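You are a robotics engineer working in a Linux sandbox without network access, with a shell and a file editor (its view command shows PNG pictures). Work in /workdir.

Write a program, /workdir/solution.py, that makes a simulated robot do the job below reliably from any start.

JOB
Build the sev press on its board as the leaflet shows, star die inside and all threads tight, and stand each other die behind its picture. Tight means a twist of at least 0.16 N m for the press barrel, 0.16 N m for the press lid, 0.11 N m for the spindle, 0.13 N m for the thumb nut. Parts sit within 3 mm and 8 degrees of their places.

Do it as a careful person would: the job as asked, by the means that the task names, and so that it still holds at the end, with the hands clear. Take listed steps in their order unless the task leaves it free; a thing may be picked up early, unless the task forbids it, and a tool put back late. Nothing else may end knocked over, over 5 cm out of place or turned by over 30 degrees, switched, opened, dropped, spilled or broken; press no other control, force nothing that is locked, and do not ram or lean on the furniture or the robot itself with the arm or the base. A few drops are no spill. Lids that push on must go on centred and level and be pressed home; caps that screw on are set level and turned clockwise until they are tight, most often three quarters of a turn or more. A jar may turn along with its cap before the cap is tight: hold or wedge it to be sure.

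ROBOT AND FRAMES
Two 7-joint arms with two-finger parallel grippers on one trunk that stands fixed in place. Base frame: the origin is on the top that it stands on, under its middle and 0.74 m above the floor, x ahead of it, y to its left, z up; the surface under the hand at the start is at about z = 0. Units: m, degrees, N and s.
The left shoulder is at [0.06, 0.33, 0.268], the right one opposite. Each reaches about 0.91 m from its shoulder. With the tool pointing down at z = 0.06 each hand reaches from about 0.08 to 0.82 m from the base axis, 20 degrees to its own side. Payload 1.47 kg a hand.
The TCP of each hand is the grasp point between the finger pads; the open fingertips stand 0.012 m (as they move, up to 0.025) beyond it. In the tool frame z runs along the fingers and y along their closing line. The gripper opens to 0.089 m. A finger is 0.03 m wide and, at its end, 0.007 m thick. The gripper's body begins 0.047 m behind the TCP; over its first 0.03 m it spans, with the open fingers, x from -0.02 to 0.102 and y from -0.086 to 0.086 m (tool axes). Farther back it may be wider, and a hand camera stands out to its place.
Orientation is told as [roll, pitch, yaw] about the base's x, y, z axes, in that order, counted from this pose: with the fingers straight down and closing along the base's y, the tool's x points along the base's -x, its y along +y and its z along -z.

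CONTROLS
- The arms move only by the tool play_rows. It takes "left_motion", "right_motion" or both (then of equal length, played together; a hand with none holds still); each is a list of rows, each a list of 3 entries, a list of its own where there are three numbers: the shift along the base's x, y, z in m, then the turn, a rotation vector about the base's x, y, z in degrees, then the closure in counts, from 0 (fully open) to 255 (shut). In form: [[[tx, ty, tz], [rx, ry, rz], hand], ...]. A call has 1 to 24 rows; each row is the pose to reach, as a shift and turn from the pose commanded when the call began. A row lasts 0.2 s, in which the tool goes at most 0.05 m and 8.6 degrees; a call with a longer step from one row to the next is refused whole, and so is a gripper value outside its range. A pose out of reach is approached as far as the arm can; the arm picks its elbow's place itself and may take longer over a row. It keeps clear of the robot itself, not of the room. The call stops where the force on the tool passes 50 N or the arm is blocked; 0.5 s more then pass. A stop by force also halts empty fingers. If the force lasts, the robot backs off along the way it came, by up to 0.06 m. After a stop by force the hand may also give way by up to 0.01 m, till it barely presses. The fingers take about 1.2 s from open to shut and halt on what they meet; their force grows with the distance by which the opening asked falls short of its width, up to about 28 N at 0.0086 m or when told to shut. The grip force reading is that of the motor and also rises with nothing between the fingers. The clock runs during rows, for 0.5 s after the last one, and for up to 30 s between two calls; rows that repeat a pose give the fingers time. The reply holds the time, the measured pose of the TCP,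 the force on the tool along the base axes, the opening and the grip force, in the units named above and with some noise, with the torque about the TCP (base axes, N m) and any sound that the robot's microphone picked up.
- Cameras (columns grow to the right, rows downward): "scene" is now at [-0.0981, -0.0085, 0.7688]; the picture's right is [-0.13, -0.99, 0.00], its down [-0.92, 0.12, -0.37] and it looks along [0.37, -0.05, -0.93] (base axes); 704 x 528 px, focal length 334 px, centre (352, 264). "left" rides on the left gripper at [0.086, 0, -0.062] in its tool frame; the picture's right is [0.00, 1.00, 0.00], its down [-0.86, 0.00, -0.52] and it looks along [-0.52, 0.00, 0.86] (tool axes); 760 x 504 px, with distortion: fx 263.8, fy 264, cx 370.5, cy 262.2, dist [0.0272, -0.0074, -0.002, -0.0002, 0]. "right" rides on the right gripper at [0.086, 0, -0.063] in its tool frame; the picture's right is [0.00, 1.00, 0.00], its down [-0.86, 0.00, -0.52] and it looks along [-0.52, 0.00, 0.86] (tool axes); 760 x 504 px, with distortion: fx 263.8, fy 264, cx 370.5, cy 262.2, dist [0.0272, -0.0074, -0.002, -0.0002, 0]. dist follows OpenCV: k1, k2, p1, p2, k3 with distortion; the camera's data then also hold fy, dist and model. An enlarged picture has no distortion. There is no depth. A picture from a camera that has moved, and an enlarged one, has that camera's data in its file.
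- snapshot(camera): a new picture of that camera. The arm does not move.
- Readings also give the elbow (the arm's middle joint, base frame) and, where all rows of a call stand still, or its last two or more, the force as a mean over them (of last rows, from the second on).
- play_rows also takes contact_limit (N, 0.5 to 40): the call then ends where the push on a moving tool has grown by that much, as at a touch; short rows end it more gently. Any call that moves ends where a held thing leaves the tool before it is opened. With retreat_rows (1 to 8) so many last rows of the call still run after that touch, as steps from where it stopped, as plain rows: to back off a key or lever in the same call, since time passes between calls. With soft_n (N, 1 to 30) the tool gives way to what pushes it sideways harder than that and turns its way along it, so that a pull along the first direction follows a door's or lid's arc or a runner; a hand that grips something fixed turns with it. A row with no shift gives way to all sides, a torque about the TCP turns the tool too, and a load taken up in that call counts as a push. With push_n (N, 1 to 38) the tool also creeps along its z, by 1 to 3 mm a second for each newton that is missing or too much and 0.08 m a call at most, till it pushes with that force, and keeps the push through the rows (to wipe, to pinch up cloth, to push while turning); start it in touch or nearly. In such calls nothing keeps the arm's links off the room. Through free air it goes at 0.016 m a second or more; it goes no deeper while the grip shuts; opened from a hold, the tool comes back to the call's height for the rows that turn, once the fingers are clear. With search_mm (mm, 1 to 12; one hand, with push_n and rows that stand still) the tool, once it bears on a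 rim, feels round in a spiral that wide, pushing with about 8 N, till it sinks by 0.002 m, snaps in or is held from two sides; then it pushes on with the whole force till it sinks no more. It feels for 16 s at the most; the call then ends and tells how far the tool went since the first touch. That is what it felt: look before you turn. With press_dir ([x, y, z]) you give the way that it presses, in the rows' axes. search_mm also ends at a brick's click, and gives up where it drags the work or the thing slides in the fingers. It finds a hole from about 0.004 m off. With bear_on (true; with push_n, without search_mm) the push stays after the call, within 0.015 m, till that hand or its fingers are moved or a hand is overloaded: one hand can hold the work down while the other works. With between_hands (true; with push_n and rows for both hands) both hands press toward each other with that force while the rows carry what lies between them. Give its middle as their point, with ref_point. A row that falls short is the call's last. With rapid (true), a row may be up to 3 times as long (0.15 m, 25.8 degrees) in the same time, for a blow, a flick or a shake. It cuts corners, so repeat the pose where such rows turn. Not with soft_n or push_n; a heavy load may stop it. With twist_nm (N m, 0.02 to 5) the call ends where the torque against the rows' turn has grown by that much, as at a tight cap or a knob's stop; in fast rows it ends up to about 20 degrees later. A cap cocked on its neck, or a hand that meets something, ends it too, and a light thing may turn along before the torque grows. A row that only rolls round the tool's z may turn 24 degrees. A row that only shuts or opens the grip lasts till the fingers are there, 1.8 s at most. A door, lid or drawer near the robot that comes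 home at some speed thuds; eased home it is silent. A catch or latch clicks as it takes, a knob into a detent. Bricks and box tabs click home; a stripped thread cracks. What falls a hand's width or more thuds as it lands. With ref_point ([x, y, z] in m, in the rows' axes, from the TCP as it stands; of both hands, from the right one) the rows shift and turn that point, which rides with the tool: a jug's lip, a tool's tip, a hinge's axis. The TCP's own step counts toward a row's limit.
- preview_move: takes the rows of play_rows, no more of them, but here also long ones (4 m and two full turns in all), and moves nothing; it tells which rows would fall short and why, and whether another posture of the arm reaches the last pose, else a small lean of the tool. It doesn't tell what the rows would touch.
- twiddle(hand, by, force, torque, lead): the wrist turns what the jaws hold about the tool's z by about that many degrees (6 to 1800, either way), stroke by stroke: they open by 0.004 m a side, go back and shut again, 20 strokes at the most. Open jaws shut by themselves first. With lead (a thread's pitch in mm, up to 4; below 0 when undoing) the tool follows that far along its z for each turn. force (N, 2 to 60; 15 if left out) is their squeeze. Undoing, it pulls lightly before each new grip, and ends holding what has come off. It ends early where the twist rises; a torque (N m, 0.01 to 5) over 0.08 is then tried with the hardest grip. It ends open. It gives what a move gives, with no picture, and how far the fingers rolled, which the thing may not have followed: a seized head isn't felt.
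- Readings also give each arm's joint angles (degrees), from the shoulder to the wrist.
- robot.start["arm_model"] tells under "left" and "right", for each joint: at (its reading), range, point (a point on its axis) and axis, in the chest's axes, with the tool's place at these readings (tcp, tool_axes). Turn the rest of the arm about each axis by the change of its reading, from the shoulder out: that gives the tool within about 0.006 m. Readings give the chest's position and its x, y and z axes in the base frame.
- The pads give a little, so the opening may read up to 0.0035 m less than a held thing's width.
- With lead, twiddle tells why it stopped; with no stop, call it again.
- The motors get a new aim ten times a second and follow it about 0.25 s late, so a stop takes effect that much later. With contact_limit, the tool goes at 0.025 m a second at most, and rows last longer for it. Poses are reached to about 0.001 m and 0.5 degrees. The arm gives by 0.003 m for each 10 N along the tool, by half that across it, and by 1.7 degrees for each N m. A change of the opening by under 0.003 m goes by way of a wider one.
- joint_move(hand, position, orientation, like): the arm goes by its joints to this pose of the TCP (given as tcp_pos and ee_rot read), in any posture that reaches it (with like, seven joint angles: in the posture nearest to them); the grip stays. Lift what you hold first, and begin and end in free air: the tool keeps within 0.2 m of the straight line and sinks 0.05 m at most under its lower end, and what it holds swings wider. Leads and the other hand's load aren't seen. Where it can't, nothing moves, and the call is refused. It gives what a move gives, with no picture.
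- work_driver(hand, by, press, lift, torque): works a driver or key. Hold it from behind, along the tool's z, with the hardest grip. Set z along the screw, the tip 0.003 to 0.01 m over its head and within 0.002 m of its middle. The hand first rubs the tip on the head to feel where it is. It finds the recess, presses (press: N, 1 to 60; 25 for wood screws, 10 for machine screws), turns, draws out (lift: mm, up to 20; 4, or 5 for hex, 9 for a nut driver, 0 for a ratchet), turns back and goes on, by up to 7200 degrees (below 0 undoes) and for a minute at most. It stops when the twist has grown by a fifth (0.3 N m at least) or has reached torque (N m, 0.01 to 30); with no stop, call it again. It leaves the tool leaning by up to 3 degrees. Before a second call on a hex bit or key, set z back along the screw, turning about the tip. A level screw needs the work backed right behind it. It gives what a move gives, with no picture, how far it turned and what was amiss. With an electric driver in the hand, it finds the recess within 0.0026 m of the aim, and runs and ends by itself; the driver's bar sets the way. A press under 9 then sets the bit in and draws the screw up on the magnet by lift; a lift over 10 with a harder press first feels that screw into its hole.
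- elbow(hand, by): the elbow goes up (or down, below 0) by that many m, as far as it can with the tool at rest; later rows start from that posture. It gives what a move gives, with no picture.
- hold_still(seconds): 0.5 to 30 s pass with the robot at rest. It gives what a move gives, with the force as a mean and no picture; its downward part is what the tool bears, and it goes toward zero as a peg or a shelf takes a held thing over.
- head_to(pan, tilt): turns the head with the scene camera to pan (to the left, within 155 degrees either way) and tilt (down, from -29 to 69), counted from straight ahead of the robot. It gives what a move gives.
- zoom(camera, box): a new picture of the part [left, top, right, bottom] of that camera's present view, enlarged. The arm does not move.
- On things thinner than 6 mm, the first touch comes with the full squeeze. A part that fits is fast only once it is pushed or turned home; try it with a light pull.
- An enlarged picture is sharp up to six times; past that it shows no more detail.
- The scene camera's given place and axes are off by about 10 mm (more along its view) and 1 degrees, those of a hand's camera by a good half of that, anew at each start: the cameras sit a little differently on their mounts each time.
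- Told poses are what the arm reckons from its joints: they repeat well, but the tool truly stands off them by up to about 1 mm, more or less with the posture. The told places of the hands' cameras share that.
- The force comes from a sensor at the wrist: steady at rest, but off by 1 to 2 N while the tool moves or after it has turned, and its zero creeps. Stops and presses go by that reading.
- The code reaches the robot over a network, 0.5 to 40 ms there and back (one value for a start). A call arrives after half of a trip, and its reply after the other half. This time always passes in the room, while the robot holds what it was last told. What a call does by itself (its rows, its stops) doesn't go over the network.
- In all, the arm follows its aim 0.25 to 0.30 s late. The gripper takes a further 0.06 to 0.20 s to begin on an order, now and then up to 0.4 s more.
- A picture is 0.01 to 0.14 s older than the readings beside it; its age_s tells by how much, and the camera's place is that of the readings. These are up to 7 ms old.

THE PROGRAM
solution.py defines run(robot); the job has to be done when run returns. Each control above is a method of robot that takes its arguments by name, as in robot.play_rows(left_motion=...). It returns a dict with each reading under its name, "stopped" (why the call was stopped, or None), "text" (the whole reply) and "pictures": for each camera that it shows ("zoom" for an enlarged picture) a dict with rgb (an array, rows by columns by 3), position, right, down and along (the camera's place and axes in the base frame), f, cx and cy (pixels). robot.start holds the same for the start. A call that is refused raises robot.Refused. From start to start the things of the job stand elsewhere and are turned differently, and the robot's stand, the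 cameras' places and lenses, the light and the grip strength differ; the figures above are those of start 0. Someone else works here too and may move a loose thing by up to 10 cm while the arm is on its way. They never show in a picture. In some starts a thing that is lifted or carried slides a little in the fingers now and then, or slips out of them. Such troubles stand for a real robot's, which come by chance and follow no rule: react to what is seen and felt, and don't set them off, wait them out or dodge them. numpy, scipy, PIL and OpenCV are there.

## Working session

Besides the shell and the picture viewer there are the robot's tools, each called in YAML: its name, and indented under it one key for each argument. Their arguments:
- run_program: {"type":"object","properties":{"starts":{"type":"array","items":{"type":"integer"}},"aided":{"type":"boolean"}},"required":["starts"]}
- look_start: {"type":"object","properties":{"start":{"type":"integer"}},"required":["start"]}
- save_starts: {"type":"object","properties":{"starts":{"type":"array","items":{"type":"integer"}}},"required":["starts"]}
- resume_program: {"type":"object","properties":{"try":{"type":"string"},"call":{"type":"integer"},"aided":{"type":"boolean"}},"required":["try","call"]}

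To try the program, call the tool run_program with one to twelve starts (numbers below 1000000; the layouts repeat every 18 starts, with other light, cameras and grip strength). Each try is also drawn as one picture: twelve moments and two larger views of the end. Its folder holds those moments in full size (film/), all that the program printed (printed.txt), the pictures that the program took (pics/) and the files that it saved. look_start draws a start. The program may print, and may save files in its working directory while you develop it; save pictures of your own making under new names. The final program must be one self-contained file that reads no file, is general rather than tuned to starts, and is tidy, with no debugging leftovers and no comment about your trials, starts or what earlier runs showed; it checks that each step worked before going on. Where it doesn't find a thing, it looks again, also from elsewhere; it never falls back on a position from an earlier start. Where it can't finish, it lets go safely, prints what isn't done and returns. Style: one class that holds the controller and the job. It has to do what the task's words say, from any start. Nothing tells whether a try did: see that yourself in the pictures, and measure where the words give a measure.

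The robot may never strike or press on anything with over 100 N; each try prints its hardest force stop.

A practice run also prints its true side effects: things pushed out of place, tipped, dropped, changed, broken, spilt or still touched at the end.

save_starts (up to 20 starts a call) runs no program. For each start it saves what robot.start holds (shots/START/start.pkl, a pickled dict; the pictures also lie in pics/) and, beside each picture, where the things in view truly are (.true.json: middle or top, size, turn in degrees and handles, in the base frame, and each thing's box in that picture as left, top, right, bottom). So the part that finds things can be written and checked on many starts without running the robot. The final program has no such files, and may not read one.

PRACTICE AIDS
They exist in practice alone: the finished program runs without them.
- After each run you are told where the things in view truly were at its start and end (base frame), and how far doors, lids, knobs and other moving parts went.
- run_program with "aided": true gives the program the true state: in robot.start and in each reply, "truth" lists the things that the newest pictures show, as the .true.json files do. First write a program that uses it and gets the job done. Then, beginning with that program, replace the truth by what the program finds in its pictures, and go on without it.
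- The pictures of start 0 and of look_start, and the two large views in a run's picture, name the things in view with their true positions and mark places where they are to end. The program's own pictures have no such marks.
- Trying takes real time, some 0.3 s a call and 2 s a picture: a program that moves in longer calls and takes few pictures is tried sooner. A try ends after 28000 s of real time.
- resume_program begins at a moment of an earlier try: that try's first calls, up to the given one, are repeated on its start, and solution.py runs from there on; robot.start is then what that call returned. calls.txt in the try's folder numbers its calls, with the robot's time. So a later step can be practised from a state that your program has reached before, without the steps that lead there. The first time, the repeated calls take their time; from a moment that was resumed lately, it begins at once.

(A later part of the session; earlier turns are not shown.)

```bash
cd /workdir; cat src/e_controller.py
```

```text
# ---------------------------------------------------------------- the job

HANDS = ("left", "right")
SIDE = {"left": 1, "right": -1}
COLUMNS = [tube(radius, z, x=60, y=y) for y in (330, -330) for radius, z in ((45, (0, 335)), (66, (0, 25)))]
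MAST = [tube(58, (0, 47)), box((-133, 72), (-25, 25), (85, 107)), *placed(shift(x=0.022) @ turn("y", -15), [tube(22, (100, 800))])]
TABLE = box((-200, 900), (-900, 900), (-30, 0))
LOOSE = ("cross handle", "press barrel", "die ring", "press lid", "piston", "thumb nut")
FIXTURES = ("board", "leaflet", "die holder", "parts holder")
PRESS = ("die ring", "star die", "press barrel", "piston", "press lid", "spindle", "cross handle", "thumb nut")
DROPPED_IN = ("star die", "piston")
SHUT = 255
HIGH = 0.35
FOUND = 0.55
RESTING = slack_of((4, 4, 0.6), (0.03, 0.03, 4))

# How a part is held: the fingertips' height over its origin, its width there, the opening to come
# with and the opening to let go with (mm), and the step between the tool's possible yaws on it.
Grip = collections.namedtuple("Grip", "tips width coming leaving step")
GRIPS = {
    "die ring": Grip(8.8, 59, 74, 68, 60), "star die": Grip(-2.8, 50.8, 64, 60, 30),
    "press barrel": Grip(62, 52, 68, 64, 30), "piston": Grip(62, 14, 40, 17.5, 30),
    "press lid": Grip(3, 60, 74, 70, 30), "spindle": Grip(67, 22, 44, 34, 30),
    "cross handle": Grip(4.5, 22, 44, 32, 180), "thumb nut": Grip(7.5, 25, 40, 35, 30),
    "die holder": Grip(7, 70, 86, 84, 180), **dict.fromkeys(SPARE_DIES, Grip(0, 3, 20, 14, 180))}

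# Where a part goes: its mate, its seat's height on that, how far over the seat it begins to enter
# and how far over it the hand sets it (mm), and the step between its possible yaws there.
Seat = collections.namedtuple("Seat", "mate height entry rest step")
SEATS = {
    "die ring": Seat("board", 16, 8, 0, 60), "star die": Seat("die ring", 4.5, 18.5, 18, 30),
    "press barrel": Seat("die ring", 6, 14, 6.2, 30), "piston": Seat("press barrel", 0, 95, 18, 30),
    "press lid": Seat("press barrel", 83, 12, 6, 30), "spindle": Seat("press lid", -8, 36, 16.3, 90),
    "cross handle": Seat("spindle", 78, 18, 0, 90), "thumb nut": Seat("spindle", 90, 10, 6.3, 30),
    **dict.fromkeys(SPARE_DIES, Seat("board", 35.3, 14.5, 0, 180))}

# A thread's pitch (mm), the twist that counts as tight and the twist to aim for (N m).
Thread = collections.namedtuple("Thread", "pitch tight goal")
THREADS = {"press barrel": Thread(2, 0.16, 0.23), "press lid": Thread(2, 0.16, 0.22),
           "spindle": Thread(4, 0.11, 0.17), "thumb nut": Thread(1, 0.13, 0.18)}


def from_shoulder(hand, point):
    return (point - [0.06, SIDE[hand] * 0.33, 0]) * [1, 1, 0]


def easy_yaw(hand, point):
    """The tool's yaw at which the last joint is in the middle of its range."""
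    x, y, _ = from_shoulder(hand, point)
    return np.degrees(np.arctan2(y, x)) + 180


def clear_of_shoulder(hand, point):
    """The point, moved outward if it is too close to the shoulder for the hand to pass its height."""
    out = from_shoulder(hand, point)
    return point + out * max(0, 0.21 / np.linalg.norm(out) - 1)


class SevPress:
    """The controller of the two arms and the job that it does."""

    def __init__(self, robot):
        self.robot = robot
        self.readings = dict(robot.start)
        self.bias = {hand: np.zeros(3) for hand in HANDS}
        self.arms = {hand: self.arm_model(hand) for hand in HANDS}
        self.aim = {hand: self.tool(hand) for hand in HANDS}
        self.closure = dict.fromkeys(HANDS, 0)
        self.lens = {name: dict(f=p["f"], centre=np.array([p["cx"], p["cy"]]), size=np.array(p["rgb"].shape[1::-1]))
                     for name, p in robot.start["pictures"].items()}
        self.mount = {hand: inverse(self.tool(hand)) @ told_camera(robot.start["pictures"][hand]) for hand in HANDS}
        self.head = told_camera(robot.start["pictures"]["scene"])
        self.correction = {name: np.eye(4) for name in self.lens}
        self.body = COLUMNS + placed(turn("z", robot.start["head pan, tilt"][0]), MAST)
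        self.things = {}
        self.held = {}
        self.calibrated = False
        self.carrier = {}
        self.origin = {}
        self.slots = {}
        self.built = []

    # ---- readings

    def call(self, control, **arguments):
        reply = getattr(self.robot, control)(**arguments)
        self.readings.update(reply)
        return reply

    def arm_model(self, hand):
        told = self.readings["arm_model"][hand]
        arm = {key: np.array(told[key], float) for key in ("point", "axis", "at", "range")}
        arm["axis"] /= np.linalg.norm(arm["axis"], axis=1)[:, None]
        arm["tool"] = pose(told["tcp"], Rotation.from_matrix(np.array(told["tool_axes"]).T).as_matrix())
        arm["chest"] = pose(self.readings["chest position"])
        return arm

    def tool(self, hand):
        """The tool's pose, less the small offset between its reading and the told places of its camera."""
        place = self.readings[hand + "_tcp_pos"] + self.bias[hand]
        return pose(place) @ turn("xyz", self.readings[hand + "_ee_rot"]) @ turn("y", 180)

    def angles(self, hand):
        return np.array(self.readings[hand + "_joint angles"])

    def opening(self, hand):
        return self.readings[hand + "_grip_width"]

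    def grips(self, hand, name):
        """Whether the fingers stand as they do on this part, or have been opened."""
        width = GRIPS[name].width * MM
        return self.closure[hand] < SHUT or abs(self.opening(hand) - width) < min(0.005, 0.6 * width)

    def place(self, name, at):
        """Notes a thing's new pose; what it carries goes with it."""
        for rider in [rider for rider, carrier in self.carrier.items() if carrier == name]:
            self.place(rider, at @ inverse(self.things[name]) @ self.things[rider])
        self.things[name] = at

    def solids(self, without=()):
        """The robot's own columns and all things that stand somewhere."""
        return self.body + [solid for name, at in self.things.items() if name not in without
                       for solid in placed(at, MODELS[name]["solids"])]

    # ---- moving

    def play(self, hand, poses, **options):
        """Plays these poses as rows, and gives the reason if it was stopped on the way."""
        for first in range(0, len(poses), 24):
            part = poses[first:first + 24]
            reply = self.call("play_rows", **{hand + "_motion": as_rows(self.aim[hand], part, self.closure[hand])}, **options)
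            self.aim[hand] = self.tool(hand) if reply["stopped"] or "push_n" in options else part[-1]
            if hand in self.held and not self.grips(hand, self.held[hand][0]):
                raise LookupError(f"the {self.held[hand][0]} slipped out of the fingers")
            if reply["stopped"]:
                return reply["stopped"]
        return None

    def move(self, hand, *waypoints, length=0.035, rest=2, **options):
        poses = along(self.aim[hand], list(waypoints), length, 8.4)
        return self.play(hand, poses + poses[-1:] * rest, **options)

    def steer(self, hand, target, length=0.005, **options):
        """Moves on to a target, making up for how far the arm now lags behind its aim."""
        return self.move(hand, nudged(target, step_between(self.tool(hand), self.aim[hand])), length=length, rest=3, **options)

    def lift(self, hand, height, length=0.02):
        return self.move(hand, shift(z=height) @ self.aim[hand], length=length)

    def grip(self, hand, opening):
        self.closure[hand] = int(np.clip(round(SHUT * (1 - opening / 0.0893)), 0, SHUT))
        self.play(hand, [self.aim[hand]] * 2)

    def hand_skin(self, hand, opening, bare=False):
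        """Points on the hand and on what it holds, in the tool's frame."""
        points = [skin_of(solid, 0.014) for solid in hand_solids(opening) + [CAMERA_SOLID]]
        if hand in self.held and not bare:
            name, at = self.held[hand]
            points.append(carry(at, MODELS[name]["skin"]))
        return np.vstack(points)

    @staticmethod
    def clearance(skin, poses, solids):
        points = np.vstack([carry(p, skin) for p in poses])
        hubs = np.array([carry(p, skin.mean(0)) for p in poses])
        reach = np.linalg.norm(skin - skin.mean(0), axis=1).max() + 0.03
        return min(0.03, distance([s for s in solids if distance([s], hubs).min() < reach], points).min())

    def follow(self, hand, angles, waypoints):
        """The joint angles at the end of these waypoints, or None if the arm can't go through them."""
        arm, room = self.arms[hand], placed(self.things.get("leaflet", shift(z=-9)), MODELS["leaflet"]["solids"])
        needed = np.minimum([5, 3, 5, 2, 5, 5, 12], joint_room(arm, angles) - 1)
        for p in along(arm_chain(arm, angles)[0], waypoints, 0.04, 20):
            angles = arm_solve(arm, p, angles)
            if angles is None or (joint_room(arm, angles) < needed).any() or angles[3] < 25:
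                return None
            joints = arm_chain(arm, angles)[1]
            if distance(room, np.vstack([segment_points(joints[3], joints[4], 6), joints[6]])).min() < 0.06:
                return None
        return angles

    def in_reach(self, hand, waypoints):
        rows = as_rows(self.aim[hand], along(self.aim[hand], waypoints, 0.3, 90)[:24], self.closure[hand])
        return "every row is in reach" in self.call("preview_move", **{hand + "_motion": rows})["text"]

    def route(self, hand, opening, start, angles, target, then):
        """Waypoints (up, across, down) to the target, clear of all things, from which the arm can
        go on through the poses `then`; None if there are none."""
        skin, solids = self.hand_skin(hand, opening), self.solids()
        spin_step = step_between(start, target)[3:]
        angle = np.linalg.norm(spin_step)
        if np.linalg.norm(target[:2, 3] - start[:2, 3]) < 0.01 and angle < 0.1:
            return [target] if self.follow(hand, angles, [target, *then]) is not None else None
        spins = [spin_step] + ([spin_step * (1 - 2 * np.pi / angle)] if abs(spin_step[2]) > max(0.5, 0.8 * angle) else [])
        for detour, spin_step in itertools.product((0, 0.12), spins):
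            for extra in (0, 0.025, 0.05, 0.08, 0.12, 0.17, 0.23, 0.3):
                height = max(start[2, 3], target[2, 3]) + extra
                a, b = (np.r_[p[:2, 3], height] for p in (start, target))
                before, after = [], [target]
                if height > 0.2:
                    a, b = clear_of_shoulder(hand, a), clear_of_shoulder(hand, b)
                    before = [pose(np.r_[p[:2], max(0.2, start[2, 3])], start[:3, :3]) for p in (start[:, 3], a)]
                    after = [pose(np.r_[p[:2], max(0.2, target[2, 3])], target[:3, :3]) for p in (b, target[:, 3])] + after
                across = [nudged(pose(a + (b - a) * k + [detour * np.sin(np.pi * k), 0, 0], start[:3, :3]),
                                 np.r_[0, 0, 0, spin_step * k]) for k in np.linspace(0, 1, 5)]
                if self.clearance(skin, along(across[-1], after, 0.03, 15), solids) < 0.008:
                    return None
                poses = along(across[0], across, 0.03, 15)
                if self.clearance(skin, poses + [shift(z=-0.015) @ p for p in poses if hand in self.held], solids) > 0.015:
                    if self.follow(hand, angles, before + across + after + list(then)) is not None:
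                        return before + across + after
                    break
        return None

    def parking(self, hand):
        """The pose and posture, high over the table and to the side, in which the arm waits."""
        at = pointing_down((0.34, SIDE[hand] * 0.46, HIGH), 180 + SIDE[hand] * 25)
        return at, arm_solve(self.arms[hand], at, [-25, -30, 0, 130, 0, 80, 0], 0)

    def overhand(self, hand, target, way):
        """A pose and posture with the wrist outside the tool, from which the arm gets at a target close to its shoulder."""
        arm = self.arms[hand]
        angles = np.array([0, -20, -50 * way, 120, 150 * way, -75, 0])
        at = arm_chain(arm, angles)[0]
        at = pointing_down(np.r_[at[:2, 3], HIGH], tool_yaw(at))
        angles = arm_solve(arm, at, angles)
        swing = wrap(easy_yaw(hand, target[:3, 3]) - easy_yaw(hand, at[:3, 3]))
        angles[0] += swing * arm["axis"][0, 2]
        angles[6] = wrap(angles[6] + (tool_yaw(target) - tool_yaw(at) - swing) * arm_chain(arm, angles)[2][6, 2])
        angles = np.clip(angles, arm["range"][:, 0] + 8, arm["range"][:, 1] - 8)
        return arm_chain(arm, angles)[0], angles

    def rise(self, hand):
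        """Takes the hand up over everything, clear of its shoulder and not too far from it."""
        start = self.aim[hand]
        low = shift(z=max(0, 0.2 - start[2, 3])) @ start
        out = from_shoulder(hand, start[:3, 3])
        reach = np.linalg.norm(out)
        for farthest in (0.9, 0.6, 0.5, 0.4):
            across = pose(out * (np.clip(reach, 0.25, farthest) / reach - 1))
            waypoints = [low, across @ low if reach < 0.25 else low, across @ shift(z=max(0, HIGH - start[2, 3])) @ start]
            if np.allclose(start, waypoints[-1], atol=0.01):
                return
            if self.in_reach(hand, waypoints):
                break
        self.move(hand, *waypoints, length=0.045, rest=0)

    def swing(self, hand, angles):
        at = arm_chain(self.arms[hand], angles)[0] @ turn("y", 180)
        self.call("joint_move", hand=hand, position=at[:3, 3].tolist(), like=angles.tolist(),
                  orientation=Rotation.from_matrix(at[:3, :3]).as_euler("xyz", degrees=True).tolist())
        self.aim[hand] = self.tool(hand)

    def go_home(self, hand, angles):
        """Takes the arm to a high posture. With a load, the wrist is bent over in a short move of its own."""
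        if np.abs(self.angles(hand) - angles).max() <= 8:
            return
        if max(self.angles(hand)[5], angles[5]) < 0:
            self.park(hand)
        self.rise(hand)
        if hand in self.held and self.angles(hand)[5] * angles[5] < 0:
            midway = (self.angles(hand) + angles) / 2
            for bend in (-15, 15):
                midway[5] = bend * np.sign(angles[5])
                self.swing(hand, midway)
        self.swing(hand, angles)

    def park(self, hand):
        self.go_home(hand, self.parking(hand)[1])

    def travel(self, options, opening=None):
        """Goes to the first of these (hand, target, poses to go on through) that can be reached: from where
        the arm is, else by way of another posture. Gives its number, or None."""
        for stage, (number, (hand, target, then)) in itertools.product(("here", "parked", 1, -1), list(enumerate(options))):
            if stage == "here":
                start, angles = self.aim[hand], self.angles(hand)
            elif stage == "parked":
                start, angles = self.parking(hand)
            elif np.linalg.norm(from_shoulder(hand, target[:3, 3])) < 0.27:
                start, angles = self.overhand(hand, target, stage)
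            else:
                continue
            waypoints = self.route(hand, opening or self.opening(hand), start, angles, target, then)
            if waypoints is None:
                continue
            self.park(HANDS[1 - HANDS.index(hand)])
            try:
                self.go_home(hand, angles)
            except self.robot.Refused:
                continue
            if opening and abs(opening - self.opening(hand)) > 0.003:
                self.grip(hand, opening)
            if self.in_reach(hand, waypoints + list(then)):
                stopped = self.move(hand, *waypoints, length=0.03 if hand in self.held else 0.045, rest=3)
                if stopped:
                    raise RuntimeError(f"the {hand} arm was stopped on its way: {stopped}")
                return number
        return None

    # ---- seeing

    def look(self, camera, point=None, radius=None, part=(0, 0, 1, 1)):
        """An enlarged view of what lies within radius of a point, or of a part of the camera's picture."""
        lens = self.lens[camera]
        frame = np.array(part) * np.tile(lens["size"], 2)
        if point is not None:
            told = self.head if camera == "scene" else self.tool(camera) @ self.mount[camera]
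            seen = carry(inverse(told @ self.correction[camera]), point)
            half = lens["size"] / 2 * np.clip(2 * lens["f"] * radius * np.linalg.norm(seen) / seen[2] ** 2 / lens["size"][1], 1 / 6, 1)
            middle = np.clip(pixels(lens, seen), half, lens["size"] - half)
            frame = np.r_[middle - half, middle + half]
        picture = self.call("zoom", camera=camera, box=[round(v) for v in frame])["pictures"]["zoom"]
        told = told_camera(picture)
        view = dict(name=camera, rgb=picture["rgb"], f=picture["f"], centre=np.array([picture["cx"], picture["cy"]]) - 0.5,
                    told=told, camera=told @ self.correction[camera], hands=[])
        if camera == "scene":
            self.head = told
        else:
            view["tool"], view["read"] = told @ inverse(self.mount[camera]), self.tool(camera)
            if self.calibrated:
                self.bias[camera] += 0.3 * (view["tool"] - view["read"])[:3, 3]
        for hand in HANDS:
            tool = view["tool"] if hand == camera else self.tool(hand)
            view["hands"] += placed(tool, hand_solids(self.opening(hand)))
        return view

    def occluders(self, view, name):
        solids = self.solids(without=[name]) + view["hands"]
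        for hand, (held, at) in self.held.items():
            if held != name:
                solids += placed(view.get("tool", self.tool(hand)) @ at, MODELS[held]["solids"])
        return solids

    def measure(self, view, name, guess, reach, swing=0, slack=RESTING, plane=np.eye(3)):
        """Fits a thing near a guessed pose. Gives the pose and the share of its edges that were seen."""
        shape, others = MODELS[name], self.occluders(view, name)
        at, share = guess, 0
        for searched in (False, True):
            edges = visible_edges(view, shape, at, others)
            if len(edges) < 20:
                return guess, 0
            if searched:
                at, share = fit_edges(view, edges, at, at, slack)
            else:
                at = search_edges(view, edges, at, reach, swing, plane)
        return at, share

    def search(self, views, names, near=None):
        """Finds these things in the views, the clearest first; near limits it to (point, radius)."""
        found = []
        for name, view in itertools.product(names, views):
            shape = MODELS[name]
            centre, radius = near or ((0.3, 0, 0), 0.7)
            spots = square_grid(radius, np.clip(shape["radius"] / 8, 0.004, 0.01)) + np.r_[centre[:2], 0]
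            spots = spots[(spots[:, 0] > -0.15) & (spots[:, 0] < 0.78)]
            match = detect(view, shape, [(np.eye(4), shape["period"])], spots, self.occluders(view, name),
                           1.5 if self.calibrated else 8)
            if match and match[0] > (0.4 if name == "leaflet" else 0.5):
                found.append((*match, name))
        for merit, at, name in sorted(found, key=lambda item: -item[0]):
            if name not in self.things and distance(self.solids(), carry(at, MODELS[name]["skin"] * 0.8) + 2 * MM * UP).min() > 0:
                self.things[name] = at

    def survey(self, names):
        """Looks over the table for these things: from the head and the parked hands, then from elsewhere."""
        for name in names:
            self.things.pop(name, None)
        for hand in HANDS:
            self.park(hand)
        views = [self.look("scene", np.array([0.3, y, 0]), 0.32) for y in (0.25, -0.25)]
        views += [self.look("scene")] if "leaflet" in names else []
        views += [self.look(hand, np.array([0.25, SIDE[hand] * 0.4, 0]), 0.2) for hand in HANDS]
        for _ in range(2):
            self.search(views, [name for name in names if name not in self.things])
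        for (x, y, yaw), hand in itertools.product(((0.25, 0.12, 180), (0.4, 0.25, 90), (0.2, 0.55, 270), (0.42, 0.45, 0)), HANDS):
            missing = [name for name in names if name not in self.things]
            if missing and self.travel([(hand, pointing_down((x, SIDE[hand] * y, 0.32), SIDE[hand] * yaw), [])]) is not None:
                self.search([self.look(hand, part=(0.12, 0, 0.88, 0.76))], missing)
        missing = [name for name in names if name not in self.things]
        if missing:
            raise RuntimeError("can't find the " + ", ".join(missing))

    def adjust(self, views, board_slack):
        """Corrects a camera's place on its mount, and the board's pose, by views of the board."""
        camera, board, sightings, nearer = views[0]["name"], self.things["board"], [], 0
        for view in views:
            loose, toward = slack_of((20, 20, 20), (2, 2, 3)), view["camera"][:3, 3] - board[:3, 3]
            for nearer in sorted(np.linspace(-0.09, 0.09, 7), key=lambda step, last=nearer: abs(step - last)):
                at, _ = self.measure(view, "board", pose(toward * nearer) @ board, 0.035, 5, loose)
                at, share = self.measure(view, "board", at, 0.002, 0, loose)
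                if share > 0.8:
                    break
            if share > 0.7:
                edges = moved(at, visible_edges(view, MODELS["board"], at, self.occluders(view, "board")))
                spread = np.linalg.inv(edge_equations(view, edges, at[:3, 3], 2)[0]) + slack_of([0.25] * 3, [0.04] * 3)
                sightings.append((view["told"], inverse(view["camera"]) @ at, np.linalg.inv(np.linalg.cholesky(spread))))
        if len(sightings) < min(len(views), 3):
            return False

        def misses(x):
            return np.concatenate([weight @ step_between(nudged(board, x[6:]), told @ nudged(np.eye(4), x[:6]) @ seen)
                                   for told, seen, weight in sightings]
                                  + [x[:6] / ([0.01] * 3 + [0.02] * 3), x[6:] / np.sqrt(np.diag(board_slack))])

        result = least_squares(misses, np.zeros(12), x_scale=0.001)
        if np.abs(result.fun).max() > 6:
            return False
        self.correction[camera] = nudged(np.eye(4), result.x[:6])
        self.things["board"] = nudged(board, result.x[6:])
        return True

    def calibrate(self, hand):
        """Views the board from three sides to learn where the hand's camera truly sits."""
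        for _ in range(3):
            board = self.things["board"]
            self.things["board"] = shift(*board[:2, 3]) @ turn("z", yaw_of(board))
            middle, views, used = np.r_[board[:2, 3], 0.024], [], []
            for wish in (-90, 0, 90):
                yaws = sorted(range(-150, 151, 30), key=lambda yaw: abs(yaw - wish))
                yaws = [yaw for yaw in yaws if all(abs(wrap(yaw - other)) >= 60 for other in used)]
                targets = [pointing_down(middle + 0.17 * UP, easy_yaw(hand, middle) + yaw) @ shift(x=0.04) for yaw in yaws]
                number = self.travel([(hand, target, []) for target in targets])
                if number is not None:
                    views.append(self.look(hand, middle, 0.13))
                    used.append(yaws[number])
            if len(views) == 3 and self.adjust(views, slack_of((30, 30, 0.01), (0.01, 0.01, 5))):
                rows = np.vstack([np.c_[view["read"][:3, :3], np.eye(3, 2)] for view in views])
                gaps = np.concatenate([(view["told"] - view["read"])[:3, 3] for view in views])
                offsets = np.linalg.lstsq(rows, gaps, rcond=None)[0]
                axes = Rotation.from_matrix([(inverse(view["read"]) @ view["told"])[:3, :3] for view in views]).mean()
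                self.mount[hand] = pose(offsets[:3], axes.as_matrix())
                self.bias[hand][:2] += offsets[3:]
                return
            self.survey(["board"])
        raise RuntimeError(f"can't calibrate the {hand} camera")
```

```bash
cd /workdir; cat src/f_job.py
```

```text
    def tell_patterns(self, view, spots, scale):
        """The name of the die whose pattern shows at each of these poses, or None if that is unclear."""
        scores = np.zeros((len(spots), len(SPARE_DIES)))
        field = edge_field(view, max(0.6, 0.15 * MM / pixel_size(view, np.mean(spots, 0)[:3, 3])))
        for (i, at), (j, name) in itertools.product(enumerate(spots), enumerate(SPARE_DIES)):
            edges = moved(at, die_pattern(name, 0) * [scale, scale, 1, 1, 1, 1])
            edges = edges[in_sight(view, edges[:, :3], [], view["hands"]) & (edges[:, 2] > 0.02)]
            if len(edges):
                scores[i, j] = edge_score(view, edges, square_grid(0.0015, 0.0003) @ at[:3, :3].T, field).max()
        orders = sorted(itertools.permutations(range(len(spots))), key=lambda order: -scores[range(len(spots)), order].sum())
        best, second = (scores[range(len(spots)), order] for order in orders[:2])
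        self.scores = scores
        return [SPARE_DIES[j] for j in orders[0]] if best.min() > 0.15 and best.sum() > second.sum() + 0.2 else None

    def views_of(self, name, yaws, height, back):
        """Takes a hand to one side of a thing after another, and gives the hand each time that it has measured it there."""
        yaws = list(yaws)
        for _ in range(4):
            at = self.things[name]
            choices = [(hand, pointing_down(np.r_[at[:2, 3], height], yaw_of(at) + yaw) @ shift(x=back), yaw)
                       for hand in HANDS for yaw in yaws]
            choices.sort(key=lambda choice: self.strain(*choice[:2]))
            number = self.travel([(hand, target, []) for hand, target, _ in choices])
            if number is None:
                break
            hand, _, yaw = choices[number]
            if self.locate(hand, name, 0.012):
                yaws.remove(yaw)
                yield hand
            else:
                self.find_again(hand, name)

    def read_board(self):
        """Learns from the pictures on the board which slot is for which die."""
        for hand in self.views_of("board", range(0, 360, 90), 0.19, 0):
            spots = [self.things["board"] @ shift(x * MM, y * MM, 0.024) for x, y in PICTURES]
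            names = self.tell_patterns(self.look(hand, np.mean(spots, 0)[:3, 3], 0.06), spots, 0.74)
            if names:
                self.slots = dict(zip(names, SLOTS))
                return
        raise RuntimeError("can't read the pictures on the board")

    def read_dies(self):
        """Learns which die stands where in the die holder."""
        for hand in self.views_of("die holder", (0, 180, -25, 25, 155, 205), 0.16, 0.1):
            spots = [self.things["die holder"] @ shift(x=x, z=0.0294) @ turn("z", 90) @ STANDING for x in (-0.09, -0.03, 0.03, 0.09)]
            view = self.look_at(hand, "die holder", self.things["die holder"], -0.02)
            face = np.sign(carry(inverse(spots[0]), view["camera"][:3, 3])[2]) * 1.5 * MM
            names = self.tell_patterns(view, [at @ shift(z=face) for at in spots], 1)
            if names:
                self.things.update(zip(names, spots))
                self.carrier.update(dict.fromkeys(names, "die holder"))
                return
        raise RuntimeError("can't tell the dies apart")

    def prepare(self):
        self.survey(["board", "leaflet"])
        for hand in HANDS:
            self.calibrate(hand)
        self.park("right")
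        self.adjust([self.look("scene", self.things["board"][:3, 3], 0.14)], slack_of([0.1] * 3, [0.02] * 3))
        self.calibrated = True
        self.locate("scene", "leaflet", 0.03)
        self.survey(FIXTURES[2:] + LOOSE)
        for name, at in (("star die", shift(y=-0.04, z=0.0255)), ("spindle", shift(y=0.04, z=0.012))):
            self.things[name], self.carrier[name] = self.things["parts holder"] @ at, "parts holder"
        self.read_board()
        self.read_dies()

    # ---- taking

    def look_at(self, camera, name, at, margin=0.012):
        return self.look(camera, carry(at, MODELS[name]["middle"]), MODELS[name]["radius"] + margin)

    def locate(self, camera, name, reach):
        """Measures a thing that stands. Tells whether it was there."""
        guess = self.things[name]
        view = self.look_at(camera, name, guess, reach + 0.004)
        at, share = self.measure(view, name, guess, reach, 6 if MODELS[name]["period"] else 0)
        if share > FOUND:
            self.place(name, at)
        return share > FOUND

    def find_again(self, hand, name):
        """Looks for a thing that isn't where it was: first close by, then all over the table."""
        if name in self.carrier and not self.locate(hand, self.carrier[name], 0.012):
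            name = self.carrier[name]
        riders = {rider: self.things.pop(rider) for rider in self.riders(name)}
        last = self.things.pop(name)
        self.carrier.pop(name, None)
        self.search([self.look(hand, last[:3, 3], 0.13)], [name], (last[:3, 3], 0.13))
        if name not in self.things:
            self.survey([name])
        if MODELS[name]["period"] == 180 and abs(wrap(yaw_of(self.things[name]) - yaw_of(last))) > 90:
            self.things[name] = self.things[name] @ turn("z", 180)
        self.things.update({rider: self.things[name] @ inverse(last) @ at for rider, at in riders.items()})

    def riders(self, name):
        direct = [rider for rider, carrier in self.carrier.items() if carrier == name]
        return direct + [further for rider in direct for further in self.riders(rider)]

    def grasps(self, name):
        at, grip = self.things[name], GRIPS[name]
        return [pointing_down(at[:3, 3] + (grip.tips * MM + finger_tip(grip.width * MM)) * UP, yaw_of(at) + yaw)
                for yaw in range(0, 360, grip.step)]

    @staticmethod
    def strain(hand, tool, wish=0):
        """How far a pose is from the arm's easiest ones."""
        off = wrap(tool_yaw(tool) - easy_yaw(hand, tool[:3, 3]) - wish)
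        return abs(off) / 90 + 8 * abs(np.linalg.norm(from_shoulder(hand, tool[:3, 3])) - 0.4)

    def ranked(self, name, choices, opening, wish=0):
        """The (hand, pose, cost) choices at which the hand has room, as (hand, pose), the best first."""
        costs, solids = [], self.solids(without=[name, "board", "die holder", "parts holder", *set(PRESS) & set(self.built)])
        for hand, tool, cost in choices:
            room = min(self.clearance(self.hand_skin(hand, opening * MM, bare=True), [tool, shift(z=0.03) @ tool], solids),
                       self.clearance(skin_of(hand_solids(opening * MM)[1]), [tool], self.solids() + [TABLE]))
            if room > 0.003:
                costs.append((cost + self.strain(hand, tool, wish) + 150 * max(0, 0.018 - room), hand, tool))
        return [choice[1:] for choice in sorted(costs, key=lambda choice: choice[0])]

    def headroom(self, name, tool):
        """How far the hand has to rise from a grasp to be over the part."""
        fingers = np.vstack([skin_of(solid) for solid in hand_solids(GRIPS[name].coming * MM)])
        return carry(self.things[name], MODELS[name]["skin"])[:, 2].max() - carry(tool, fingers)[:, 2].min()

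    def hover(self, name):
        """Takes a hand over a part. Gives the hand and the part's pose in its fingers to be."""
        choices = self.ranked(name, [(hand, tool, 0) for hand in HANDS for tool in self.grasps(name)], GRIPS[name].coming)
        number = self.travel([(hand, shift(z=max(self.headroom(name, tool) + 0.03, 0.14 - tool[2, 3])) @ tool, [tool])
                              for hand, tool in choices], GRIPS[name].coming * MM)
        if number is None:
            raise RuntimeError(f"can't reach the {name}")
        hand, tool = choices[number]
        return hand, inverse(tool) @ self.things[name]

    def seize(self, name):
        """Measures a part from above and shuts the fingers on it. Gives the hand and the part's pose in it."""
        marker = self.carrier[name] if name in SPARE_DIES else name
        for _ in range(4):
            hand, within = self.hover(name)
            top = self.headroom(name, self.things[name] @ inverse(within))
            if self.locate(hand, marker, 0.012):
                self.move(hand, shift(z=top + 0.008) @ self.things[name] @ inverse(within), length=0.02, rest=3)
                if self.locate(hand, marker, 0.004):
                    break
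                self.lift(hand, 0.06)
            self.find_again(hand, marker)
        else:
            raise RuntimeError(f"can't measure the {name}")
        self.steer(hand, shift(z=top + 0.003) @ self.things[name] @ inverse(within))
        if self.steer(hand, self.things[name] @ inverse(within), contact_limit=6):
            if (self.tool(hand) @ within - self.things[name])[2, 3] > 0.0015:
                raise LookupError(f"the fingers met something at the {name}")
        self.grip(hand, 0)
        if not self.grips(hand, name):
            raise LookupError(f"the fingers missed the {name}")
        return hand, within

    def take(self, name):
        """Grips a part, measures it in the fingers and lifts it. Gives the hand."""
        hand, within = self.seize(name)
        if name in SPARE_DIES:
            within[[0, 2], 3] = (inverse(self.tool(hand)) @ self.things[name])[[0, 2], 3]
        else:
            view = self.look_at(hand, name, self.things[name])
            at, share = self.measure(view, name, self.things[name], 0.002, 0, slack_of((2, 2, 0.2), (0.2, 0.2, 2)))
            within = inverse(view["tool"]) @ (at if share > FOUND else self.things[name])
        self.held[hand] = name, within
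        self.origin[name] = self.things.pop(name), self.carrier.pop(name, None)
        self.lift(hand, 0.045 if name == "spindle" else 0.03, length=0.005)
        self.check_hold(hand)
        return hand

    def check_hold(self, hand):
        """Measures the part in the fingers anew, for it may have slid. A die that is seen edge-on tells nothing."""
        name, within = self.held[hand]
        if name in SPARE_DIES:
            return None
        view = self.look_at(hand, name, self.tool(hand) @ within)
        axes, guess = view["tool"][:3, :3], view["tool"] @ within
        before = agreement(view, moved(guess, visible_edges(view, MODELS[name], guess, self.occluders(view, name))))
        at, share = self.measure(view, name, guess, 0.008, 3, slack_of((2, 0.5, 2), (0.4, 2, 0.5), axes), axes[:, [2, 0, 1]])
        if share > max(FOUND, before + 0.1):
            self.held[hand] = name, inverse(view["tool"]) @ at
        return [before, share, np.round(step_between(within, inverse(view["tool"]) @ at) * [1000, 1000, 1000, 57, 57, 57], 1)]

    def draw_out(self):
        """Slides the die holder a little outward if a die stands too close to a shoulder for the hand."""
        out = min((from_shoulder(hand, self.things[die][:3, 3]) for hand in HANDS for die in SPARE_DIES), key=np.linalg.norm)
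        if np.linalg.norm(out) > 0.142:
            return
        hand, _ = self.seize("die holder")
        step = out * min(0.152 - np.linalg.norm(out), 0.04) / np.linalg.norm(out)
        others = self.solids(without=["die holder", *SPARE_DIES])
        slides = [pose(carry(turn("z", yaw), step)) for yaw in (0, 20, -20, 40, -40)]
        slide = max(slides, key=lambda slide: min(0.01, self.clearance(MODELS["die holder"]["skin"], [slide @ self.things["die holder"]], others)))
        before = self.tool(hand)
        self.move(hand, slide @ self.aim[hand], length=0.005, contact_limit=12)
        self.place("die holder", self.tool(hand) @ inverse(before) @ self.things["die holder"])
        self.grip(hand, GRIPS["die holder"].leaving * MM)
        self.lift(hand, 0.06)

    # ---- putting

    def seats(self, name):
        """The poses that a part may take on its mate, in the mate's frame, each with a cost."""
        seat, along_board = SEATS[name], yaw_of(self.things["board"]) - yaw_of(self.things[SEATS[name].mate])
        yaws = np.arange(0, 360, seat.step) + along_board * (name == "spindle")
        x, y = self.slots[name] if name in SPARE_DIES else (POCKET * (name == "die ring"), 0)
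        return [(shift(x * MM, y * MM, seat.height * MM) @ turn("z", yaw) @ (STANDING if name in SPARE_DIES else np.eye(4)),
                 abs(wrap(yaw - along_board, 180)) / 10 if name == "cross handle" else 0) for yaw in yaws]

    def bring(self, hand):
        """Carries what the hand holds over its seat. Gives the seat in its mate's frame."""
        name, within = self.held[hand]
        mate, _, entry, _, _ = SEATS[name]
        for _ in range(3):
            choices = [(hand, self.things[mate] @ at @ inverse(within), cost) for at, cost in self.seats(name)]
            choices = self.ranked(name, choices, GRIPS[name].leaving, 60 * (name in THREADS))
            number = self.travel([(hand, shift(z=(entry + 25) * MM) @ tool, [tool]) for hand, tool in choices])
            if number is None:
                raise RuntimeError(f"can't reach the place of the {name}")
            seat = inverse(self.things[mate]) @ choices[number][1] @ within
            if self.locate(hand, "board", 0.008):
                return seat
            self.find_again(hand, "board")
        raise RuntimeError("can't measure the board")

    def over(self, hand, seat, height):
        """The tool's pose at which the held part is so many mm over its seat."""
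        name, within = self.held[hand]
        return shift(z=height * MM) @ self.things[SEATS[name].mate] @ seat @ inverse(within)

    def height(self, hand, seat):
        return (self.tool(hand) - self.over(hand, seat, 0))[2, 3] / MM

    def in_slot(self, hand):
        """Whether the held die, eased off its rest, meets a wall on both sides."""
        middle, pushes = shift(z=0.002) @ self.aim[hand], []
        for side in (1, -1):
            self.move(hand, middle, middle @ shift(y=side * 0.002), length=0.002, rest=4)
            pushes.append(self.readings[hand + "_mean force"] @ middle[:3, 1])
        self.move(hand, middle, shift(z=-0.002) @ middle, length=0.002)
        return pushes[1] - pushes[0] > 1.5

    def is_in(self, hand, seat):
        """Whether the held part has gone into its seat, though it may have slid in the fingers."""
        name = self.held[hand][0]
        enough = SEATS[name].rest + (4 if name in DROPPED_IN else 2.5 if name == "spindle" else 1.8)
        if self.height(hand, seat) > enough and name != "piston":
            self.check_hold(hand)
        return self.height(hand, seat) <= enough or (name in SPARE_DIES and self.in_slot(hand))

    def insert(self, hand, seat):
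        """Lines the held part up with its seat and lowers it in; where it stays on the rim, feels for the way in."""
        name = self.held[hand][0]
        mate, _, entry, rest, _ = SEATS[name]
        for _ in range(3):
            for height in (12, 3):
                self.check_hold(hand)
                if mate != "board" or height < 12:
                    self.locate(hand, "board" if name == "cross handle" else mate, 0.002)
                if self.steer(hand, self.over(hand, seat, entry + height), contact_limit=5):
                    break
            self.steer(hand, self.over(hand, seat, rest - (0 if name in DROPPED_IN else 2)), length=0.002, contact_limit=4)
            if self.is_in(hand, seat):
                return
            if name not in DROPPED_IN:
                self.play(hand, [self.aim[hand]] * 3, push_n=6, search_mm=2.5, press_dir=[0, 0, -1])
                if self.is_in(hand, seat):
                    return
            self.lift(hand, max(entry + 15 - self.height(hand, seat), 12) * MM, length=0.005)
        raise LookupError(f"the {name} doesn't go in")

    def twist(self, hand):
        """The twist about the tool's axis that resists a clockwise turn."""
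        return self.readings[hand + "_ft_torque"][2]

    def centre_on(self, hand, name, height):
        """Brings the open fingers to their place on a part that stands so many mm over its seat."""
        self.grip(hand, GRIPS[name].leaving * MM)
        self.locate(hand, "board", 0.004)
        seat = self.things[name]
        self.things[name] = shift(z=height * MM) @ seat
        place = self.grasps(name)[0][:3, 3]
        self.things[name] = seat
        at = self.sighting(hand, name, shift(z=height * MM) @ seat)
        self.steer(hand, pointing_down(place if at is None else np.r_[at[:2, 3], place[2]], tool_yaw(self.aim[hand])), contact_limit=6)

    def screw(self, hand, name):
        """Runs a part that is set on its thread down to its seat. Tells whether it stopped there, and not before."""
        pitch, rolled = THREADS[name].pitch, 0
        whole = SEATS[name].rest / pitch * 360
        for _ in range(8):
            reply = self.call("twiddle", hand=hand, by=min(whole + 400 - rolled, 1080), force=20, torque=0.08, lead=pitch)
            self.aim[hand] = self.tool(hand)
            rolled += reply["fingers rolled"]
            self.centre_on(hand, name, max(0, 0.95 * whole - rolled) / 360 * pitch)
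            if reply["stopped"] and rolled > 0.8 * whole:
                return True
            if rolled > whole + 300:
                break
        return False

    def unscrew(self, hand, name):
        """Takes off a part that didn't run down its thread as it should."""
        pitch = THREADS[name].pitch
        for _ in range(3):
            reply = self.call("twiddle", hand=hand, by=-1080, force=20, lead=-pitch)
            if reply["stopped"]:
                break
        self.aim[hand] = self.tool(hand)
        self.grip(hand, 0)
        if not self.grips(hand, name) or self.move(hand, shift(z=0.03) @ self.aim[hand], length=0.005, contact_limit=6):
            raise RuntimeError(f"the {name} neither runs down its thread nor comes off")

    def tighten(self, hand, name):
        """Turns a part on in small steps, till the twist is well over what counts as tight or rises no more."""
        thread, zero, twists = THREADS[name], self.twist(hand), [0, 0]
        self.grip(hand, 0)
        if thread.tight > 0.15:
            self.move(hand, shift(z=-0.001) @ self.aim[hand])
        while len(twists) < 36 and max(twists) < thread.goal:
            self.play(hand, [self.aim[hand] @ turn("z", 1.5)] * 3)
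            twists.append(self.twist(hand) - zero)
            if len(twists) > 12 and max(twists[-8:]) <= max(twists[:-8]) and sorted(twists)[-2] > thread.tight:
                break
        if max(twists) < thread.goal and sorted(twists)[-2] < thread.tight:
            raise RuntimeError(f"the {name} doesn't get tight")
        return np.round(twists[2:], 2).tolist().__repr__()

    def sighting(self, camera, name, seat):
        """The pose of a part that should be at this seat, or None if it doesn't show there."""
        view = self.look_at(camera, name, seat)
        right = view["camera"][:3, 0] * [1, 1, 0]
        plane = np.c_[right, UP, np.cross(right, UP)]
        at, share = self.measure(view, name, seat, 0.003, 0, slack_of((0.7, 0.7, 3), (1, 1, 3)), plane)
        return at if share > FOUND else None

    def sits(self, camera, name):
        """Whether a part is seen where it was meant to go. The height of thin ones shows poorly."""
        at = self.sighting(camera, name, self.things[name])
        if at is None:
            return False
        step = step_between(self.things[name], at)
        return (np.linalg.norm(step[:2]) < 0.003 and np.degrees(np.linalg.norm(step[3:5])) < 5
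                and abs(step[2]) < (0.008 if name in SPARE_DIES or name == "spindle" else 0.003))

    def read_square(self, hand):
        """Measures how the square on the spindle is turned."""
        at = self.things["spindle"]
        view = self.look(hand, at[:3, 3] + 0.088 * UP, 0.014)
        best = []
        for yaw in range(0, 90, 10):
            edges = visible_edges(view, SQUARE, at @ turn("z", yaw), view["hands"])
            fit, _ = fit_edges(view, edges, search_edges(view, edges, at @ turn("z", yaw), 0.001, 5), at @ turn("z", yaw), RESTING)
            best.append((edge_score(view, moved(fit, edges), np.zeros((1, 3)), edge_field(view, 1.5))[0], yaw_of(fit)))
        self.things["spindle"] = pose(at[:3, 3]) @ turn("z", max(best)[1])

    def fit(self, name):
        """Takes a part, puts it in its place and checks it there."""
        hand = self.take(name)
        seat = self.bring(hand)
        self.insert(hand, seat)
        hold = self.held.pop(hand)
        self.things[name], self.carrier[name] = self.things[SEATS[name].mate] @ seat, SEATS[name].mate
        if name in THREADS:
            if not self.screw(hand, name):
                self.unscrew(hand, name)
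                self.held[hand] = hold
                del self.things[name], self.carrier[name]
                raise LookupError(f"the {name} didn't take its thread")
            self.tighten(hand, name)
        self.grip(hand, GRIPS[name].leaving * MM)
        self.lift(hand, 0.045, length=0.01)
        self.locate(hand, "board", 0.005)
        if not self.sits(hand, name):
            raise RuntimeError(f"the {name} doesn't sit in its place")
        if name == "spindle":
            self.locate(hand, name, 0.002)
            self.read_square(hand)

    def let_go(self):
        """Puts back what a hand still holds, and takes fingers that are shut or low away from the work."""
        for hand in HANDS:
            if hand in self.held:
                name, within = self.held[hand]
                at, carrier = self.origin[name]
                if self.grips(hand, name):
                    self.move(hand, shift(z=0.03) @ self.aim[hand], length=0.005, contact_limit=6)
                    tools = [at @ turn("z", yaw) @ inverse(within) for yaw in ([0] if name in SPARE_DIES else range(0, 360, 90))]
                    number = self.travel([(hand, shift(z=0.05) @ tool, [tool]) for tool in tools])
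                    self.steer(hand, shift(z=-0.001) @ tools[number or 0], contact_limit=4)
                    at = pose(at[:3, 3], (tools[number or 0] @ within)[:3, :3])
                self.things[name] = at
                self.carrier.update({name: carrier} if carrier else {})
                del self.held[hand]
            if self.aim[hand][2, 3] < 0.3:
                self.grip(hand, self.opening(hand) + 0.012)
                self.lift(hand, 0.06)

    def persist(self, step, *arguments):
        """Does a step, and begins it again where a part was missed, lost or wouldn't go in."""
        for _ in range(5):
            try:
                return step(*arguments)
            except LookupError as trouble:
                reason = trouble
                self.let_go()
        raise RuntimeError(reason)

    def build(self):
        self.prepare()
        self.persist(self.draw_out)
        for name in SPARE_DIES + PRESS:
            self.persist(self.fit, name)
            self.built.append(name)
        for hand in HANDS:
            self.park(hand)
```

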